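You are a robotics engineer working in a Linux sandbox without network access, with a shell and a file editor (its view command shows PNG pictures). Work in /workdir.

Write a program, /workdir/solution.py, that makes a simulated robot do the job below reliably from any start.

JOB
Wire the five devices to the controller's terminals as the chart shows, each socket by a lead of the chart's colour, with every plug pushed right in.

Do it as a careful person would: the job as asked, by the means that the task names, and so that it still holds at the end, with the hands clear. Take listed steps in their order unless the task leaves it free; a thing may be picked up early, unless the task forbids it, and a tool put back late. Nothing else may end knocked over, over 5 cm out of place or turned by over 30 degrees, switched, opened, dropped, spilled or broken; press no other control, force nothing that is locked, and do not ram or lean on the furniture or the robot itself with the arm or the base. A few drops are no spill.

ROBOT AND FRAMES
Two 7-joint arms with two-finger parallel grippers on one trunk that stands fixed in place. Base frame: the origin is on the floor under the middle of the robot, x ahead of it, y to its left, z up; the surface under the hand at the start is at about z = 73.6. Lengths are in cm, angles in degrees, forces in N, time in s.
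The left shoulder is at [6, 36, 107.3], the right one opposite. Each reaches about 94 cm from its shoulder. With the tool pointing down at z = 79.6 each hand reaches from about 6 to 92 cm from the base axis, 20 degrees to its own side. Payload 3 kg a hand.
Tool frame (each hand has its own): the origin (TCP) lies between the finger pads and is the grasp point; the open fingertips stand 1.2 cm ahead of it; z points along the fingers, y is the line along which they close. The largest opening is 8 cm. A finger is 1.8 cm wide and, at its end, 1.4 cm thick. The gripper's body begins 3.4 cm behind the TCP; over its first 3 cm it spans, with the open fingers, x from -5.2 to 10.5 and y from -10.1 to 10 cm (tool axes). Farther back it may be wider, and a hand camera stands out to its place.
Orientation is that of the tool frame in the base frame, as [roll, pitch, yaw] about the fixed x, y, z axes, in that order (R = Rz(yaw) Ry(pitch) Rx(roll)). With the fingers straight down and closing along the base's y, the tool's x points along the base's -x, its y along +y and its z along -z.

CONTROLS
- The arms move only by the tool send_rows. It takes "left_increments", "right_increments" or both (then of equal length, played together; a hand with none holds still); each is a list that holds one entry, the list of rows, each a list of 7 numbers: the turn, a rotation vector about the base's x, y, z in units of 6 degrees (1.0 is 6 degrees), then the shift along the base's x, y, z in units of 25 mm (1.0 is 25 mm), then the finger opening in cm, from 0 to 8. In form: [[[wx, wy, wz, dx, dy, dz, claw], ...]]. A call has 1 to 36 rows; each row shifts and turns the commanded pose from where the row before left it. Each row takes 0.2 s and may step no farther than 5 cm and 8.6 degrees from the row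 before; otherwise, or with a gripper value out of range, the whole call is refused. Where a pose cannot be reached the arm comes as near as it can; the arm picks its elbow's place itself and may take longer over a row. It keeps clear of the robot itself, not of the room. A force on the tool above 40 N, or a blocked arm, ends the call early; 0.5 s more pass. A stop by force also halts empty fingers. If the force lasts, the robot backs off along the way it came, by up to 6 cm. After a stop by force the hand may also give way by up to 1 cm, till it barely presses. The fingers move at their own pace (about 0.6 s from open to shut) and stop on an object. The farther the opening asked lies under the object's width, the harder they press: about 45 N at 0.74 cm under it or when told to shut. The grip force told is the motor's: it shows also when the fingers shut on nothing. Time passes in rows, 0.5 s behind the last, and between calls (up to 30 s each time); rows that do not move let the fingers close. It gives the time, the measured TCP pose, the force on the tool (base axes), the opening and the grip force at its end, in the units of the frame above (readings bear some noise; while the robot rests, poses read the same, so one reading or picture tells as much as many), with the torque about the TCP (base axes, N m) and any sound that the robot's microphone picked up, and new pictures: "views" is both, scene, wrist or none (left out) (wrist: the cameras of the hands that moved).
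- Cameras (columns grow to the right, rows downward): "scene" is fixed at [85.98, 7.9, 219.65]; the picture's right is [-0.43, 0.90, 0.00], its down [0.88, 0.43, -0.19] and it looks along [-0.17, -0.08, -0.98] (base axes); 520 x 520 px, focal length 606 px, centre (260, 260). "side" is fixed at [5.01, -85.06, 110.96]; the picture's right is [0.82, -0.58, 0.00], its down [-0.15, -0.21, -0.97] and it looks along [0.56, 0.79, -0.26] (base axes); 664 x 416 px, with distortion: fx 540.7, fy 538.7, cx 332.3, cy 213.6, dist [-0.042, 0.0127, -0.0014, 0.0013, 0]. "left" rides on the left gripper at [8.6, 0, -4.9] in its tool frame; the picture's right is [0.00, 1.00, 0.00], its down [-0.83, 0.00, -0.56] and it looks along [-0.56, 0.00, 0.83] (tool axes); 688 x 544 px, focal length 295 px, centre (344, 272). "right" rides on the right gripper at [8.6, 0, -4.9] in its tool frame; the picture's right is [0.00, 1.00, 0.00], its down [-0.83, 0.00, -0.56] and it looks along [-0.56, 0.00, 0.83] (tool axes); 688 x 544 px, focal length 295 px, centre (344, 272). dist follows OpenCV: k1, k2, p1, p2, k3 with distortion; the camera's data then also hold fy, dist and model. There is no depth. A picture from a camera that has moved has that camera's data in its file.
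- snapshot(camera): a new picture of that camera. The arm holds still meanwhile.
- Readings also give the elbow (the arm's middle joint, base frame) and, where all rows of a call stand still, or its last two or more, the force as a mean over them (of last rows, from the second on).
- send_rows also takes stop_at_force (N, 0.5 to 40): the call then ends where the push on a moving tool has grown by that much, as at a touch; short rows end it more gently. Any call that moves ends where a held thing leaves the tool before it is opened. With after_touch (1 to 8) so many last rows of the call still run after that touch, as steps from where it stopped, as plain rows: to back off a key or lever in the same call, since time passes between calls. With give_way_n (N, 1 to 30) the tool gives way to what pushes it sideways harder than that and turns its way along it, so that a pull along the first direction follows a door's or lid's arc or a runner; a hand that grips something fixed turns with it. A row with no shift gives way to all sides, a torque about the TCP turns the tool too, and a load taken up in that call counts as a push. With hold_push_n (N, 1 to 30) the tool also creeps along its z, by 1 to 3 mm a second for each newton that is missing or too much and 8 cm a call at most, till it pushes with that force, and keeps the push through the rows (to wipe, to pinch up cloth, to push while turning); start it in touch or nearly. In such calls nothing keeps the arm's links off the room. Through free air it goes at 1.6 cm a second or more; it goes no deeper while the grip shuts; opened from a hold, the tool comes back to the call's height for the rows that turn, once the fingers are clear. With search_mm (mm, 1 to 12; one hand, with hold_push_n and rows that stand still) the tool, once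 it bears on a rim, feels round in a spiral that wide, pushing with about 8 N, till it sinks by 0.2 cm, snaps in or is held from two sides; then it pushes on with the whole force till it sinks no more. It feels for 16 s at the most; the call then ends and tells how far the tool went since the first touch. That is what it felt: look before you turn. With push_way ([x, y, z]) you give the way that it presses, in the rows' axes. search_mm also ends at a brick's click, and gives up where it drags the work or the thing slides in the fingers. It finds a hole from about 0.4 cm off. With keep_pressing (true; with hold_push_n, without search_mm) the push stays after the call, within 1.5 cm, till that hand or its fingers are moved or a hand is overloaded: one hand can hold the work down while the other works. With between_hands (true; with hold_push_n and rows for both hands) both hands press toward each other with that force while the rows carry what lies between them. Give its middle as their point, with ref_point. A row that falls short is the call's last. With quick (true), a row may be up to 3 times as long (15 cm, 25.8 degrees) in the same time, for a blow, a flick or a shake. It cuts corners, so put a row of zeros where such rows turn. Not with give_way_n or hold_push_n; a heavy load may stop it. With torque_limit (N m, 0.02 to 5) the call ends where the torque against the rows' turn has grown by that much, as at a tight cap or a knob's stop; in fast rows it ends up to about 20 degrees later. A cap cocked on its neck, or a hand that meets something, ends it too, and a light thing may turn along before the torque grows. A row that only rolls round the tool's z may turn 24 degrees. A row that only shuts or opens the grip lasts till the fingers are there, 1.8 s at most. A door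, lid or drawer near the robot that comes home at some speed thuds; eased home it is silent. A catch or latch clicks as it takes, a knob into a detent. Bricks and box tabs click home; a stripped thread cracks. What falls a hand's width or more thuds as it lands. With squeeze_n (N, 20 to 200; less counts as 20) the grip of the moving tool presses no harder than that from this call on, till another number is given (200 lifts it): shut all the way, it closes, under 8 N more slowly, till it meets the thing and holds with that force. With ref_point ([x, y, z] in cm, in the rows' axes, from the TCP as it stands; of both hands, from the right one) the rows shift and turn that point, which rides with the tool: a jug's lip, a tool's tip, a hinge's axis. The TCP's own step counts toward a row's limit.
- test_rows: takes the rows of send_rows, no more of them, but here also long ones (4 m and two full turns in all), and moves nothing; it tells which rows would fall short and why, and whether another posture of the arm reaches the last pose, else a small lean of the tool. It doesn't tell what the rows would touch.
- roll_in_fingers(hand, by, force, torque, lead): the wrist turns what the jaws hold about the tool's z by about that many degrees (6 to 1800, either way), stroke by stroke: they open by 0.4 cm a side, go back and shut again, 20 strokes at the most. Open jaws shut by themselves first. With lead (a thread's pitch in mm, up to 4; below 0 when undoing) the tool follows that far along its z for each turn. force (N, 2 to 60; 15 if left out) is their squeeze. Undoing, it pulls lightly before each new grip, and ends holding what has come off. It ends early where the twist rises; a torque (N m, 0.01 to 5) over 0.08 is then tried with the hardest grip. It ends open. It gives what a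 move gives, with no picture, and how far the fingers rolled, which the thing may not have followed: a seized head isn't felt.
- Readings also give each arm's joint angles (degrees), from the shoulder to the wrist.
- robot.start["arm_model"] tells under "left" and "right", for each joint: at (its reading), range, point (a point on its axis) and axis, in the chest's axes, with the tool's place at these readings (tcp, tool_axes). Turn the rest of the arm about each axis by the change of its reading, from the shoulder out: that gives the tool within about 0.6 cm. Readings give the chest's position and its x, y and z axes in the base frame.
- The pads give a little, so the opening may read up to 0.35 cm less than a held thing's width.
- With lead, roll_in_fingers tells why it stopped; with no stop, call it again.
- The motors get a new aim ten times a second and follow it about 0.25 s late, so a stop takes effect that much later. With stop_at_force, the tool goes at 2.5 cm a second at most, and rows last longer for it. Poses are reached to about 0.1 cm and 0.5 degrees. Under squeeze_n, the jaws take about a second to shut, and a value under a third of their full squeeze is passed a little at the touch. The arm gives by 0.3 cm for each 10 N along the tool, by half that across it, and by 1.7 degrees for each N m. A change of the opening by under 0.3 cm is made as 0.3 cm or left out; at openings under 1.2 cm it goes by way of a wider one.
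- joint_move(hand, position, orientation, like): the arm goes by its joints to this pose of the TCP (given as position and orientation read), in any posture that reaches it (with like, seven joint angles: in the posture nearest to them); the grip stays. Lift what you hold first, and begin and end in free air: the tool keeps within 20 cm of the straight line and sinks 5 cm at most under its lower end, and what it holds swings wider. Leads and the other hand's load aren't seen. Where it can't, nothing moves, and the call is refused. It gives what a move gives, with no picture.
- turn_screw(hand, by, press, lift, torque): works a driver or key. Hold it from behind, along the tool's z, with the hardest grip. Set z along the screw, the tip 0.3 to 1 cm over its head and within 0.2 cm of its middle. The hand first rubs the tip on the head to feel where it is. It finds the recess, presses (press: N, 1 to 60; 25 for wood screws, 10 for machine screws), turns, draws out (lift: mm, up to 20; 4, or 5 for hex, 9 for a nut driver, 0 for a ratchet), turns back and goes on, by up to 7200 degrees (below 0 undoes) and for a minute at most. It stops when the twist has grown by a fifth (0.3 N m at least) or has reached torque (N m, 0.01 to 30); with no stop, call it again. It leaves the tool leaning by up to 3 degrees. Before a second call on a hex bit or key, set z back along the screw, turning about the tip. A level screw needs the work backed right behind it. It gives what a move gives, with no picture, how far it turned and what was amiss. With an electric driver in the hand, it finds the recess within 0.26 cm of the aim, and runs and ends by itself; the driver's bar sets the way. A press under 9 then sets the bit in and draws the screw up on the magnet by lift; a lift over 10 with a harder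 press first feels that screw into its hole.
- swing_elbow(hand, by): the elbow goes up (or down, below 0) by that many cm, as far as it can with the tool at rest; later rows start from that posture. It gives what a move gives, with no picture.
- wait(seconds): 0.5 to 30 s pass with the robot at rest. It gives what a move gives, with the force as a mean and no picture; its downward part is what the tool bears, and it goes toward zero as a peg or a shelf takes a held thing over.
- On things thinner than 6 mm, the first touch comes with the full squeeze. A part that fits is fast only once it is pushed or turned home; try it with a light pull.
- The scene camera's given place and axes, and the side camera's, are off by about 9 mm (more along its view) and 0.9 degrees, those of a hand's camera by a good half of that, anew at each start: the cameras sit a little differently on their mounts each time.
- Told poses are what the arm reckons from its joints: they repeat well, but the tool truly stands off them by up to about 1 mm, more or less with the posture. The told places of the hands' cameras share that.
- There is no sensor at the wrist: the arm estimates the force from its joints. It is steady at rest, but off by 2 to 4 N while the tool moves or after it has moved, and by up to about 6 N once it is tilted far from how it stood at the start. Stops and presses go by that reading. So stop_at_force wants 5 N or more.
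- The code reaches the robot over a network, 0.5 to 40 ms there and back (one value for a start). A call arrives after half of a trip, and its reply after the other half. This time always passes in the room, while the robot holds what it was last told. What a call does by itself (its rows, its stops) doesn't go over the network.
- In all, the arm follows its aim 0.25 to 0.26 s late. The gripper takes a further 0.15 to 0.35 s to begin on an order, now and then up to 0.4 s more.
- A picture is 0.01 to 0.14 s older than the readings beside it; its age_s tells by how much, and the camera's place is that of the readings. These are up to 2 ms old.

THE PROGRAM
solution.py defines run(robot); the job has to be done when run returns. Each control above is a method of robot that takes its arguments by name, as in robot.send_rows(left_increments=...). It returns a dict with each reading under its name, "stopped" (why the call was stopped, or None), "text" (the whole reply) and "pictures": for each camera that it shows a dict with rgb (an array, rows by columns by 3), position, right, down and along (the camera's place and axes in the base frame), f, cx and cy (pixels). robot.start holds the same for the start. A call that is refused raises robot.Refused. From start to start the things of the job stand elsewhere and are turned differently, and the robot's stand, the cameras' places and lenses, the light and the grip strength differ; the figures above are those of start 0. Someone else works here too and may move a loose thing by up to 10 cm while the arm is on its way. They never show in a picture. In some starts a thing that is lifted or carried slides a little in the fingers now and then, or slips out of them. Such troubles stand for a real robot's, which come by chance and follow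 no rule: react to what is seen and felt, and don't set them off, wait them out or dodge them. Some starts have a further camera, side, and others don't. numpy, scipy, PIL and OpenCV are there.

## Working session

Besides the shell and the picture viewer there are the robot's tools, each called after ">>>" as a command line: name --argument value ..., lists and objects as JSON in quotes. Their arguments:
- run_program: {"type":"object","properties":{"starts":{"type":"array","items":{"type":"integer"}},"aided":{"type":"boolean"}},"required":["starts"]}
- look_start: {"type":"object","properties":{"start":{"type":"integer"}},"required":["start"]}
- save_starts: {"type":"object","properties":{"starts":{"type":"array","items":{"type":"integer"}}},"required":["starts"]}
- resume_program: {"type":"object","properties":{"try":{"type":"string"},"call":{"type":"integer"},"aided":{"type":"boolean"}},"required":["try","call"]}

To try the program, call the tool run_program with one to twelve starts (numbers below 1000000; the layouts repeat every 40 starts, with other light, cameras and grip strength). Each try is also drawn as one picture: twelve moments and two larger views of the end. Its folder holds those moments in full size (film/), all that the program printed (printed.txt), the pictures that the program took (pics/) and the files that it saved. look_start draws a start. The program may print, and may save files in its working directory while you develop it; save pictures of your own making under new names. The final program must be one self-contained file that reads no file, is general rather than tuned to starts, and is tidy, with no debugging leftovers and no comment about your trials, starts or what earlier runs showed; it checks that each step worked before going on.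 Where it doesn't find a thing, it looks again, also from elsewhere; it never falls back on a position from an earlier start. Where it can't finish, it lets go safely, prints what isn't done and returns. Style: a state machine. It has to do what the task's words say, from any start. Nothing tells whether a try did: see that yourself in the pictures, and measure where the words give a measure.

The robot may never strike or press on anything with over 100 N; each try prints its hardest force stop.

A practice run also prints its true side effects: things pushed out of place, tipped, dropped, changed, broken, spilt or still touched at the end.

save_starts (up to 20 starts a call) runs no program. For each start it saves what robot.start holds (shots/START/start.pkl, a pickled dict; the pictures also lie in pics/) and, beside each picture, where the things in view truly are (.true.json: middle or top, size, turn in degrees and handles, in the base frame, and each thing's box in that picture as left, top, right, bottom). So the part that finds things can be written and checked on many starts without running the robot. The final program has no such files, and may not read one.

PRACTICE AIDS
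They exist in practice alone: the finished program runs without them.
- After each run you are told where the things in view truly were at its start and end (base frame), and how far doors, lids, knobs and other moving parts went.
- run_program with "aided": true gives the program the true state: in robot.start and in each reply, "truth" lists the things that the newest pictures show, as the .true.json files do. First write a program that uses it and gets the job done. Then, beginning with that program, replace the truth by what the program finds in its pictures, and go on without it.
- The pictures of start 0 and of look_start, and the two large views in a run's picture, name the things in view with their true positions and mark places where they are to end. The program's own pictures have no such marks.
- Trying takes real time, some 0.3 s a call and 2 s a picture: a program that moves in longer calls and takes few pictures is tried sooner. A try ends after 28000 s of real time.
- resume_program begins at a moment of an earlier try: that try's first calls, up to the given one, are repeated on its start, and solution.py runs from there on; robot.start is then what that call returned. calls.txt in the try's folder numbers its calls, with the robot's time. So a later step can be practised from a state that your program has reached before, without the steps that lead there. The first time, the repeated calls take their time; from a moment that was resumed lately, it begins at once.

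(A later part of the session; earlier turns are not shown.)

View /workdir/tmp/m.png

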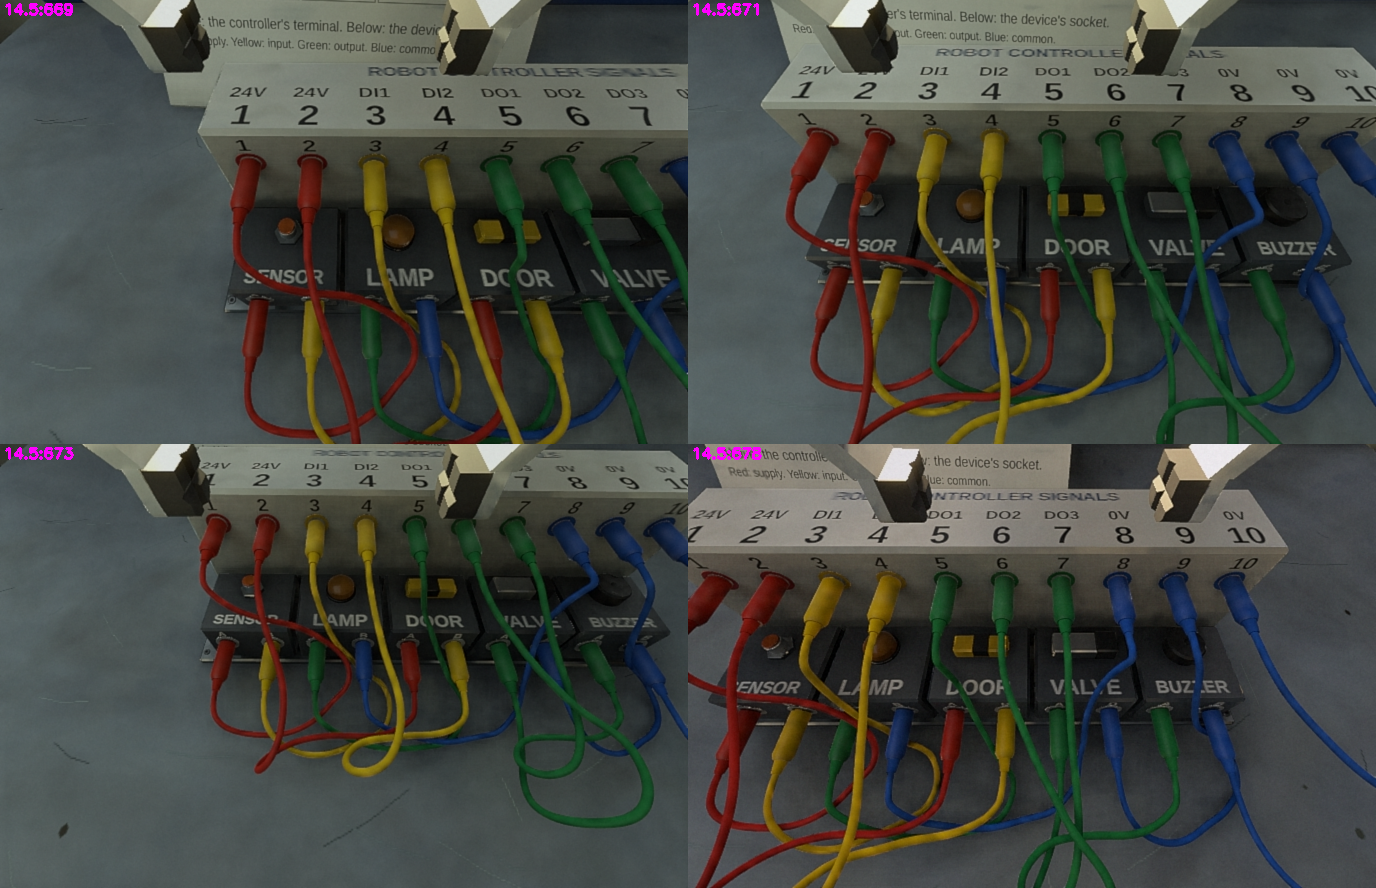

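```bash
cd /workdir && wc -l src/*.py && cat src/p0_head.py src/p1_rig.py
```

```text
  212 src/p0_head.py
  166 src/p1_rig.py
  295 src/p2_bench.py
  311 src/p3_leads.py
  215 src/p4_plan.py
  479 src/p5_job.py
 1678 total
"""Wires five devices to a controller with ten patch leads, as its chart shows.

Lengths are in cm and angles in degrees. Most of the work is done in the bench
frame: its origin lies on the bench under the middle of the devices' front, x
points into the sockets, y to the left and z up.
"""
import itertools
import math
import re
from collections import Counter
from dataclasses import dataclass, replace
from enum import Enum, auto

import cv2
import numpy as np
from scipy import ndimage
from scipy.cluster.hierarchy import fclusterdata
from scipy.optimize import least_squares, linear_sum_assignment, minimize
from scipy.spatial import ConvexHull, cKDTree
from scipy.spatial.transform import Rotation
from scipy.special import expit

HANDS = ("left", "right")
SIDE = {"left": 1, "right": -1}
OTHER = {"left": "right", "right": "left"}
RED, YELLOW, GREEN, BLUE = COLOURS = range(4)
COLOUR_NAMES = ("red", "yellow", "green", "blue")
HUES = np.array([0.0, 50.0, 135.0, 214.0])
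HUE_SPREAD = np.array([25.0, 25.0, 40.0, 30.0])
PALEST = np.array([0.38, 0.42, 0.25, 0.32])

# The equipment, at its nominal size; its true scale is measured.
DEVICE_ROW, TERMINAL_ROW = 0, 1
TERMINAL_COLOURS = [RED] * 2 + [YELLOW] * 2 + [GREEN] * 3 + [BLUE] * 3
BENCH_AHEAD, BENCH_HEIGHT = 58.0, 74.0  # where the first look is aimed
BENCH_FRONT, BENCH_BACK, BENCH_SIDE = -23.3, 42.0, 61.0
PITCH, ROW_DEPTH, ROW_HEIGHT = 3.7, (0.0, 6.43), (3.3, 10.11)
RING_RADII, HOLE_RADIUS = (0.62, 0.95), 0.27
UNIT_BOXES = (((-0.6, 13.4), 20.5, 0.6), ((0.0, 6.4), 18.4, 5.2),
              ((1.8, 6.4), 16.5, 6.8), ((6.4, 12.9), 19.1, 12.9))  # depth, half width, top
LABEL_OFFSET, LABEL_SIZE = np.array([1.29, 0.0, 2.69]), 0.65
CHART_LEAN, CHART_HALF_WIDTH, CHART_LENGTH, CHART_NUMBERS = 30.0, 22.6, 32.8, 26.06
CHART_COLUMNS = np.add.outer(8.72 * np.arange(2, -3, -1), [1.97, -1.97]).ravel()

# A plug, as radii at distances behind the front of its barrel.
BARREL = np.array([[0.0, 0.55], [0.08, 0.618], [2.88, 0.618], [3.29, 0.4]])
NECK = np.array([[3.2, 0.36], [4.0, 0.27]])
PLUG_RADIUS, PLUG_MIDDLE, PLUG_END, PIN_LENGTH = 0.62, 1.6, 4.0, 1.6
CABLE_RADIUS, CABLE_LENGTH = 0.2, 29.0

# How far a plug may be off a guess: ahead, left, up, in yaw, in pitch, and its outline in pixels.
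LYING_SPREAD = np.array([0.6, 0.6, 0.03, 20.0, 1.0, 0.0])
PROPPED_SPREAD = np.array([0.6, 0.6, 0.15, 20.0, 4.0, 0.0])
HELD_SPREAD = np.array([0.05, 0.2, 0.0, 0.0, 0.3, 0.7])
SLIPPED_SPREAD = np.array([0.3, 0.2, 0.015, 0.0, 10.0, 0.7])
SEATED_SPREAD = np.array([0.5, 0.05, 0.0, 1.0, 0.0, 0.3])

# The robot.
ROW_TIME, ROW_TURN, ROWS_PER_CALL = 0.2, 7.5, 36
FAST, CARRYING, SLOW = 23.0, 14.0, 2.5
WIDE_OPEN = 8.0
CAMERA_ON_TOOL = np.array([8.6, 0.0, -4.9])
FINGER_CORNER = np.array([0.88, 0.0, 1.0])
FINGER_LENGTH, FINGER_HALF_WIDTH, FINGER_THICKNESS = 1.2, 0.9, 1.43
WRIST_HEIGHT, WRIST_OFFSET, ARM_LENGTH = 20.7, 8.8, 70.0
STIFFNESS = np.array([70.0, 70.0, 35.0])  # N for each cm

# The way of working.
PICK_OPENING, TUG_OPENING, NECK_OPENING = 2.0, 1.4, 0.55
HOVER, TUG_HEIGHT, TRAVEL_HEIGHT, HANGING_HEIGHT = 7.0, 2.7, 17.0, 36.0
TAIL_PLACE, TAIL_YAW = np.array([-13.0, -11.5, 0.0]), -70.0  # from its lead's device socket
STAND_OFF = (1.6, 3.2)
ENTERED, NECK_GRIP = 0.65, 4.3  # the gap left when the pin first holds; where to push from
TOUCH_FORCE, ENTERING_FORCE, PUSH_FORCE = 10.0, 20.0, 34.0
RELAY_COST = 2.0
TRIES_PER_SOCKET = 12

DOWN = np.diag([-1.0, 1.0, -1.0])
UP = np.array([0.0, 0.0, 1.0])
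INWARD = np.array([1.0, 0.0, 0.0])


# ---------------------------------------------------------------- geometry and pictures

def turn(axis, degrees):
    return Rotation.from_euler(axis, degrees, degrees=True).as_matrix()


def heading(yaw, pitch=0.0):
    yaw, pitch = math.radians(yaw), math.radians(pitch)
    level = math.cos(pitch)
    return np.array([level * math.cos(yaw), level * math.sin(yaw), math.sin(pitch)])


def facing(yaw, pitch=0.0):
    """The axes ahead, left and up of something that points this way."""
    return np.column_stack([heading(yaw, pitch), heading(yaw + 90), heading(yaw, pitch + 90)])


def tool_axes(yaw=0.0, tilt=0.0):
    """Fingers down with the camera behind them, facing `yaw`; `tilt` swings them ahead."""
    return facing(yaw, tilt) @ DOWN


def bearing(vectors):
    return np.degrees(np.arctan2(vectors[..., 1], vectors[..., 0]))


def wrap(degrees):
    return (degrees + 180.0) % 360.0 - 180.0


def length(vectors):
    return np.linalg.norm(vectors, axis=-1)


def lattice(*ranges):
    """All combinations of the values, one to a row."""
    return np.stack(np.meshgrid(*ranges, indexing="ij"), axis=-1).reshape(-1, len(ranges))


def distance_to(others, points):
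    """How far each of the points is from the nearest of the others, seen from above."""
    return cKDTree(others[:, :2]).query(points[..., :2])[0]


def thinned(points, spacing):
    return points[np.unique(np.round(points / spacing), axis=0, return_index=True)[1]]


def sample(image, pixels):
    """Bilinear values of an image at (column, row) pairs; zero outside it."""
    flat = np.asarray(pixels, np.float32).reshape(-1, 2)
    grid = np.pad(flat, ((0, 256 - len(flat) % 256), (0, 0))).reshape(-1, 256, 2)
    values = cv2.remap(image, grid, None, cv2.INTER_LINEAR).reshape((-1,) + image.shape[2:])
    return values[:len(flat)].reshape(pixels.shape[:-1] + image.shape[2:])


def chroma(rgb):
    red, green, blue = np.moveaxis(rgb, -1, 0)
    return np.stack([red - (green + blue) / 2, 0.866 * (green - blue)], axis=-1)


def nearest_colour(logs):
    return int(np.abs(wrap(bearing(chroma(logs)) - HUES)).argmin())


def colour_cover(rgb, grey):
    """For each of the leads' colours, the share of each pixel that it covers."""
    balanced = (cv2.GaussianBlur(rgb.astype(np.float32), (0, 0), 0.6) + 10) / (grey + 10)
    tint = chroma(np.log(balanced))
    hue, purity, amount = bearing(tint), length(tint), length(chroma(np.sqrt(balanced)))
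    covers = []
    for colour in COLOURS:
        alike = np.abs(wrap(hue - HUES[colour])) < HUE_SPREAD[colour]
        own = (amount * alike * np.clip(4 * purity / PALEST[colour] - 3, 0, 1)).astype(np.float32)
        full = np.maximum(cv2.dilate(own, np.ones((5, 5))), 0.5 * PALEST[colour])
        covers.append(np.clip(2 * own / full - 0.5, 0, 1))
    return np.array(covers, np.float32)


class Camera:
    """A pinhole camera with its picture; the columns of `axes` are right, down and along."""

    def __init__(self, rgb, position, axes, focal, centre):
        self.rgb, self.position, self.axes = rgb, position, axes
        self.focal, self.centre = focal, centre

    @classmethod
    def of(cls, picture):
        axes = np.column_stack([picture[key] for key in ("right", "down", "along")])
        return cls(np.ascontiguousarray(picture["rgb"], np.uint8),
                   np.array(picture["position"], float), Rotation.from_matrix(axes).as_matrix(),
                   picture["f"], np.array([picture["cx"], picture["cy"]]) - 0.5)

    def placed(self, position, axes):
        return Camera(self.rgb, position, axes, self.focal, self.centre)

    def corrected(self, mount):
        """The camera shifted and turned on its mount, in its own axes."""
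        spin = Rotation.from_rotvec(mount[3:], degrees=True).as_matrix()
        return self.placed(self.position + self.axes @ mount[:3], self.axes @ spin)

    def depth(self, points):
        return (points - self.position) @ self.axes[:, 2]

    def project(self, points):
        local = (points - self.position) @ self.axes
        return self.centre + self.focal * local[..., :2] / np.maximum(local[..., 2:], 0.1)

    def sees(self, points, margin=0.0):
        pixels = self.project(points)
        size = np.array(self.rgb.shape[1::-1]) - 1
        return np.all((pixels >= margin) & (pixels <= size - margin), axis=-1)

    def at_height(self, pixels, height):
        rays = (pixels - self.centre) / self.focal @ self.axes[:, :2].T + self.axes[:, 2]
        return self.position + rays * (height - self.position[2]) / np.minimum(rays[..., 2:], -1e-3)

    def read(self, image, points):
        return sample(image, self.project(points))


class Solid:
    """A convex obstacle."""

    def __init__(self, corners):
        self.corners = corners
        self.faces = np.unique(ConvexHull(corners).equations.round(6), axis=0)

    def gap(self, points):
        return (points @ self.faces[:, :3].T + self.faces[:, 3]).max(axis=-1)


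# ---------------------------------------------------------------- the arms

@dataclass
class Pose:
    """A pose of the tool; its yaw counts on beyond a half turn, as the wrist does."""
    place: np.ndarray
    yaw: float = 0.0
    tilt: float = 0.0

    def __post_init__(self):
        self.place = np.array(self.place, float)

    @property
    def axes(self):
        return tool_axes(self.yaw, self.tilt)

    def shifted(self, by):
        return Pose(self.place + by, self.yaw, self.tilt)

    def at_height(self, height):
        return Pose([*self.place[:2], height], self.yaw, self.tilt)

    def towards(self, other, share):
        return Pose(self.place + share * (other.place - self.place),
                    self.yaw + share * (other.yaw - self.yaw),
                    self.tilt + share * (other.tilt - self.tilt))


class Rig:
    """Moves the hands through poses of the bench frame and keeps the newest readings."""

    def __init__(self, robot, bench):
        self.robot, self.bench = robot, bench
        self.reply = robot.start
        self.sounds = set()
        self.opening = {hand: WIDE_OPEN for hand in HANDS}
        self.yaw = {hand: 0.0 for hand in HANDS}
        self.aim = {hand: self.reading(hand) for hand in HANDS}
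        self.models = robot.start["arm_model"]

    def reading(self, hand):
        """The tool's measured place and axes in the base frame."""
        axes = Rotation.from_euler("xyz", self.reply[hand + "_orientation"], degrees=True)
        return np.array(self.reply[hand + "_position"], float), axes.as_matrix()

    def tool(self, hand):
        return self.bench.from_base(*self.reading(hand))

    def as_pose(self, hand, place, axes):
        yaw = math.degrees(math.atan2(-axes[0, 1], axes[1, 1]))
        tilt = math.degrees(math.atan2(-axes[2, 0], -axes[2, 2]))
        return Pose(place, self.yaw[hand] + wrap(yaw - self.yaw[hand]), tilt)

    def pose(self, hand):
        return self.as_pose(hand, *self.tool(hand))

    def commanded(self, hand):
        return self.as_pose(hand, *self.bench.from_base(*self.aim[hand]))

    def width(self, hand):
        return self.reply[hand + "_width"]

    def force(self, hand):
        return np.array(self.reply[hand + "_force"]) @ self.bench.axes

    def shoulder(self, hand):
        place = np.add(self.reply["chest position"], self.models[hand]["point"][1])
        return self.bench.from_base(place, np.eye(3))[0]

    def spare_turn(self, hand, pose):
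        """About how much farther the wrist could turn than it does at this pose."""
        low, high = self.models[hand]["range"][-1]
        angle = SIDE[hand] * (pose.yaw - bearing(pose.place - self.shoulder(hand)))
        return min(angle - low, high - angle)

    def spare_reach(self, hand, pose):
        """How much farther the arm could stretch than it does at this pose."""
        wrist = (pose.place - self.shoulder(hand)) @ pose.axes - WRIST_HEIGHT * UP
        return ARM_LENGTH - math.hypot(length(wrist[:2]) - WRIST_OFFSET, wrist[2])

    def within_reach(self, hand, pose):
        """The pose, drawn towards the shoulder as far as is needed."""
        inward = heading(bearing(self.shoulder(hand) - pose.place))
        return pose.shifted(1.2 * max(0.0, 1.0 - self.spare_reach(hand, pose)) * inward)

    def steps(self, hand, path, speed):
        """The path from the commanded pose on, cut into one pose for each row."""
        poses = [self.commanded(hand)]
        for goal in path:
            start = poses[-1]
            angle = math.hypot(goal.yaw - start.yaw, goal.tilt - start.tilt)
            count = math.ceil(max(length(goal.place - start.place) / (speed * ROW_TIME),
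                                  angle / ROW_TURN, 1))
            poses += [start.towards(goal, (k + 1) / count) for k in range(count)]
        return poses[1:]

    def rows(self, hand, poses):
        frames = [self.aim[hand]] + [self.bench.to_base(pose.place, pose.axes) for pose in poses]
        return [[*(Rotation.from_matrix(axes @ last_axes.T).as_rotvec(degrees=True) / 6).tolist(),
                 *((place - last_place) / 2.5).tolist(), self.opening[hand]]
                for (last_place, last_axes), (place, axes) in zip(frames, frames[1:])]

    def send(self, rows, **options):
        increments = {hand + "_increments": [rows[hand]] for hand in rows}
        self.reply = self.robot.send_rows(**increments, **options)
        for heard in re.findall(r"heard:(.*)", self.reply["text"]):
            self.sounds.update(re.findall(r"\w+", heard))
        for hand in rows:
            at_rest = length(rows[hand][-1][:6]) < 1e-6
            astray = length(self.reading(hand)[0] - self.aim[hand][0]) > 1.0
            if at_rest or astray or self.reply["stopped"]:
                self.aim[hand] = self.reading(hand)

    def move_both(self, paths, speed=FAST, settle=0, **options):
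        """Takes each hand along its path; tells whether they all got to the end."""
        steps = {hand: self.steps(hand, path, speed) for hand, path in paths.items()}
        count = max(map(len, steps.values())) + settle
        for first in range(0, count, ROWS_PER_CALL):
            rows = {}
            for hand, poses in steps.items():
                part = (poses + poses[-1:] * count)[first:min(first + ROWS_PER_CALL, count)]
                rows[hand] = self.rows(hand, part)
                self.aim[hand] = self.bench.to_base(part[-1].place, part[-1].axes)
                self.yaw[hand] = part[len(part) // 2].yaw
            self.send(rows, **options)
            self.yaw = {hand: self.pose(hand).yaw for hand in HANDS}
            if self.reply["stopped"]:
                return False
        return all(self.is_at(hand, path[-1]) for hand, path in paths.items())

    def move(self, hand, *path, **options):
        return self.move_both({hand: path}, **options)

    def nudge(self, hand, by):
        self.move(hand, self.commanded(hand).shifted(by), speed=1.5)

    def is_at(self, hand, goal):
        pose = self.pose(hand)
        return length(pose.place - goal.place) < 0.6 and abs(pose.yaw - goal.yaw) < 4.0

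    def stay(self, hand, count, **options):
        self.send({hand: [[0.0] * 6 + [self.opening[hand]]] * count}, **options)

    def grip(self, hand, opening):
        self.opening[hand] = float(opening)
        self.stay(hand, 2)

    def can_reach(self, hand, *path):
        poses = self.steps(hand, path, FAST)
        stride = math.ceil(len(poses) / ROWS_PER_CALL)
        rows = self.rows(hand, poses[::-stride][::-1])
        try:
            reply = self.robot.test_rows(**{hand + "_increments": [rows]})
        except self.robot.Refused:
            return False
        return "every row is in reach" in reply["text"]

    def picture(self, hand):
        """A new picture with the camera's place as the robot tells it."""
        return Camera.of(self.robot.snapshot(camera=hand)["pictures"][hand])

    def sight(self, hand):
        place, axes = self.tool(hand)
        return Sight(self.bench, hand, self.picture(hand), place + axes @ FINGER_CORNER)
```

```bash
cd /workdir && cat src/p4_plan.py
```

```text
# ---------------------------------------------------------------- planning

HAND_POINTS = np.vstack([
    lattice((-0.9, 0.9), (-2.5, -1.2, 1.2, 2.5), (FINGER_LENGTH, -1.0)),
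    *[lattice((-half, 0.0, half), np.linspace(-10.2, 10.2, 17), [-height])
      for half, height in ((1.9, 3.4), (2.3, 6.5), (3.2, 10.0))],
    lattice((-5.2, -3.5), (-1.8, 0.0, 1.8), (-4.5, -8.0)),
    lattice((5.0, 7.0, 9.0, 11.0), (-2.2, 0.0, 2.2), (-3.4, -9.0)),
    [7.5 * heading(yaw) - height * UP for yaw in range(0, 360, 30) for height in (13, 19, 25)]])
FOREARM_RING = np.array([16.0 * heading(yaw) for yaw in range(0, 360, 15)])


@dataclass
class Grip:
    """A way to take a plug, or to take a cable and draw it along by `pull`."""
    cost: float
    hand: str
    pose: Pose
    opening: float
    colour: int
    plug: Plug = None
    pull: np.ndarray = None

    def onward(self):
        """Where the hand goes once it has shut."""
        if self.plug:
            return []
        lifted = self.pose.at_height(TUG_HEIGHT)
        return [lifted, lifted.shifted(self.pull), self.pose.shifted(self.pull + 0.6 * UP)]


class Hold:
    """How a plug sits in the fingers."""

    def __init__(self, pose, plug):
        self.plug = plug
        self.offset = (plug.middle - pose.place) @ pose.axes
        self.skew, self.lean = wrap(pose.yaw - plug.yaw), pose.tilt - plug.pitch

    def plug_at(self, pose):
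        return replace(self.plug, middle=pose.place + pose.axes @ self.offset,
                       yaw=pose.yaw - self.skew, pitch=pose.tilt - self.lean)

    def pose_for(self, plug):
        yaw, tilt = plug.yaw + self.skew, plug.pitch + self.lean
        return Pose(plug.middle - tool_axes(yaw, tilt) @ self.offset, yaw, tilt)


def hand_points(pose):
    """Points on the hand, and where the forearm's end may be on the robot's side of it."""
    ring = FOREARM_RING @ pose.axes.T
    return pose.place + np.vstack([HAND_POINTS @ pose.axes.T,
                                   ring[ring[:, 0] < 0] - 15.0 * pose.axes[:, 2]])


def hand_gap(bench, *path):
    """How near the hand comes to the unit or the chart along a path."""
    poses = [path[0]] + [start.towards(goal, share) for start, goal in zip(path, path[1:])
                         for share in np.linspace(0.05, 1.0, 20)]
    return bench.gap(np.vstack([hand_points(pose) for pose in poses])).min()


def route(rig, hand, goal):
    """A path to the goal that goes over the leads, the unit and the chart."""
    start = rig.pose(hand)
    wanted = min(3.0, hand_gap(rig.bench, start), hand_gap(rig.bench, goal)) - 0.1
    for height in (TRAVEL_HEIGHT, 26.0, 35.0):
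        path = [rig.within_reach(hand, pose.at_height(height))
                for pose in (start, goal) if pose.place[2] < height - 1] + [goal]
        if hand_gap(rig.bench, start, *path) > wanted:
            break
    return path


def viewpoint(x, y, tilt=-21.0, height=30.0):
    """The tool pose that puts the hand's camera over this place."""
    return Pose(np.array([x, y, height]) - tool_axes(0.0, tilt) @ CAMERA_ON_TOOL, 0.0, tilt)


def grip_pose(point, yaw, tilt, floor=0.0):
    """The pose that has `point` well between the pads, but the fingertips not below `floor`."""
    fingers = tool_axes(yaw, tilt)[:, 2]
    depth = max(0.3, (floor + FINGER_LENGTH + 0.004 * abs(tilt) - point[2]) / -fingers[2])
    return Pose(point - depth * fingers, yaw, tilt)


def finger_gap(points, centre, yaw, opening):
    """How far the nearest of the points is from the patch of bench that the open fingers span."""
    size = (FINGER_HALF_WIDTH, opening / 2 + FINGER_THICKNESS)
    return (np.abs((points - centre) @ facing(yaw)[:, :2]) - size).max(axis=1).min(initial=9.0)


def arm_choices(rig, pose, hands=HANDS):
    """The hands, and the turns of their wrists, that may take this pose: (cost, hand, pose)."""
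    gap = hand_gap(rig.bench, pose)
    if gap < 0.35:
        return
    for hand, turns in itertools.product(hands, (-1, 0, 1)):
        turned = replace(pose, yaw=wrap(pose.yaw) + 360.0 * turns)
        across = -SIDE[hand] * pose.place[1]
        spare_turn, spare_reach = rig.spare_turn(hand, turned), rig.spare_reach(hand, turned)
        if across < 27.0 and spare_turn > -15.0 and spare_reach > 0.0:
            yield (0.06 * max(0.0, 15.0 - spare_turn) + 0.2 * max(0.0, 4.0 - spare_reach)
                   + 0.04 * max(0.0, across) + 0.5 * max(0.0, 1.5 - gap)
                   + 0.002 * abs(turned.yaw)), hand, turned


def plug_grips(rig, scene, plug, holds):
    """The ways to take a plug by its barrel; `holds` gives the cost of each (hand, lean)."""
    others = footprints(other for other in scene.plugs
                        if length((other.middle - plug.middle)[:2]) > 0.7)
    cables = scene.cables[distance_to(plug.point(np.arange(0.0, 5.0, 0.3)), scene.cables) > 0.85]
    for (hand, lean), skew in itertools.product(holds, (0, -10, 10, -20, 20)):
        places = (2.2, 2.0) if lean > 10 else (1.75, 1.4, 2.1)
        for behind in places:
            centre, yaw, opening = plug.point(behind), plug.yaw + skew, PICK_OPENING + 0.03 * abs(skew)
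            to_plugs, to_cables = (finger_gap(each, centre, yaw, opening) for each in (others, cables))
            if to_plugs < 0.1 or scene.hidden_share(plug, behind + np.linspace(-1, 1, 9)) > 0.05:
                continue
            cost = (holds[hand, lean] + abs(behind - places[0]) + 0.05 * abs(skew)
                    + 2 * max(0.0, 0.5 - to_plugs) + 1.5 * max(0.0, 0.4 - to_cables) + 1.5 * (to_cables < 0))
            opening += np.clip(min(to_plugs, to_cables) - 0.4, 0.0, 0.8)
            tilt = np.clip(plug.pitch + lean, -15.0, 16.0)
            pose = grip_pose(centre, yaw, tilt, 0.03 if to_cables > 0 else 0.3)
            for more, _, turned in arm_choices(rig, pose, [hand]):
                yield Grip(cost + more, hand, turned, opening, plug.colour, plug)


def crowding(rig, clutter, spots, hands):
    """How bad the spots are for taking a plug: near clutter, an edge or the unit, or far off."""
    reach = np.min([length((spots - rig.shoulder(hand))[:, :2]) for hand in hands], axis=0)
    beside = np.abs(spots[:, 1]) - 26.5 * rig.bench.scale
    return (1.0 * np.maximum(0.0, 3.5 - distance_to(clutter, spots))
            + 1.5 * np.maximum(0.0, 4.0 - inside_edge(spots))
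            + 1.0 * np.maximum(0.0, -np.maximum(beside, -13.0 - spots[:, 0]))
            + 0.8 * np.maximum(0.0, reach - 73.0))


def landing_depth(seats, points):
    """How far the points lie inside the patches where the free ends of these plugs' leads land."""
    middles = np.array([TAIL_PLACE + (0.0, seat.middle[1], 0.0) for seat in seats])
    return ((4.0, 5.0) - np.abs(points[..., None, :] - middles)[..., :2]).min(axis=-1).max(axis=-1)


def cable_grip(rig, scene, colour, spot):
    """The ways to take a cable near a spot."""
    found = scene.cable_at(colour, spot)
    if not found or inside_edge(found[0]) < 0.6:
        return
    point, way = found
    others = scene.points[distance_to(point + np.outer(np.arange(-8, 9) / 4, heading(way)),
                                      scene.points) > 0.5]
    for skew in (0, 25, -25):
        opening = TUG_OPENING + 0.03 * abs(skew)
        gap = finger_gap(others, point, way + skew, opening)
        for flip, tilt in itertools.product((0, 180), (0, 12, -15, -30)) if gap > 0.05 else ():
            cost = 0.04 * (abs(tilt) + abs(skew)) + 2 * max(0.0, 0.5 - gap)
            for more, hand, pose in arm_choices(rig, grip_pose(point, way + skew + flip, tilt)):
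                yield Grip(cost + more, hand, pose, opening + np.clip(gap - 0.4, 0.0, 1.0), colour)


def tugs(rig, scene, lead, clutter, hands, seats):
    """The ways to draw a lead by its cable to where `hands` can take its plug.

    The lead keeps its shape, but a plug lags sideways, the more the farther it is from the
    fingers. It is kept off the landing places that belong to `seats`.
    """
    clutter = clutter[distance_to(lead.points, clutter) > 0.8]
    pulls = np.array([far * heading(yaw) for far in (4, 7, 10, 14, 19, 25) for yaw in range(0, 360, 15)])
    body = thinned(lead.points, 1.5)
    moved = body + pulls[:, None]
    swept = body + np.multiply.outer((0.25, 0.5, 0.75, 1.0), pulls)[:, :, None]
    costs = (0.04 * length(pulls) + 1.5 * np.maximum(0.0, 2.0 - inside_edge(moved)).max(axis=1)
             + 0.5 * length(pulls) * (distance_to(clutter, swept) < 0.8).mean(axis=(0, 2))
             + 2.0 * np.maximum(0.0, -rig.bench.gap(swept + 0.5 * UP)).max(axis=(0, 2)))
    if seats:
        costs += 2.0 * np.clip(landing_depth(seats, moved).max(axis=1) + 1.0, 0.0, 3.0)
    for spot in thinned(lead.points, 1.0):
        if lead.plug:
            share = length(lead.course - spot).argmin() / len(lead.course)
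            left = heading(lead.plug.yaw + 90)
            lag = np.outer(np.clip(pulls @ left, -6.0, 6.0), left)
            ends = lead.plug.middle + pulls - min(1.0, 1.6 * share) * lag
            more = crowding(rig, clutter, ends, hands) + 5.0 * scene.camera.read(scene.sight.glare, ends)
            more += 0.15 * np.maximum(0.0, pulls @ heading(lead.plug.yaw))
            if lead.partner:
                others = lead.partner.middle + pulls - min(1.0, 1.6 - 1.6 * share) * lag
                more += 1.2 * np.maximum(0.0, 5.0 - (ends - others) @ left)
        else:
            ends = body.mean(axis=0) + pulls
            more = (0.5 * crowding(rig, clutter, ends, hands) + 2.0 * (length(pulls) < 6.0)
                    + 8.0 * scene.camera.read(scene.sight.glare, moved).mean(axis=1)
                    + 1.5 - 0.15 * (pulls / length(pulls)[:, None]) @ (spot - body.mean(axis=0)))
        for grip in sorted(cable_grip(rig, scene, lead.colour, spot), key=lambda each: each.cost)[:3]:
            for k in np.argsort(costs + more)[:4]:
                if hand_gap(rig.bench, grip.pose.shifted(pulls[k])) > 0.5:
                    yield replace(grip, cost=2.5 + grip.cost + costs[k] + more[k], pull=pulls[k])


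def laying_path(rig, hand, goal):
    """Lifts a lead clear, takes it round the unit and spreads it out to the right of the goal."""
    start = rig.pose(hand)
    x, y, _ = start.place
    hanging = [start, Pose([-10.0, goal.place[1] - 17.0, 0.0], 30.0)]
    if x > -8.0 and abs(y) > 20.0:
        hanging.insert(1, Pose([-14.0, math.copysign(max(26.0, abs(y)), y), 0.0], 0.7 * start.yaw))
    return [rig.within_reach(hand, pose.at_height(HANGING_HEIGHT)) for pose in hanging] + [
        Pose([-10.0, goal.place[1] - 8.0, 24.0], 30.0), goal.at_height(15.0), goal]


def looping_path(rig, hand, goal):
    """Takes a lead's free end over the other leads to the goal."""
    return [rig.pose(hand).at_height(14.0), goal.at_height(14.5), goal]
```

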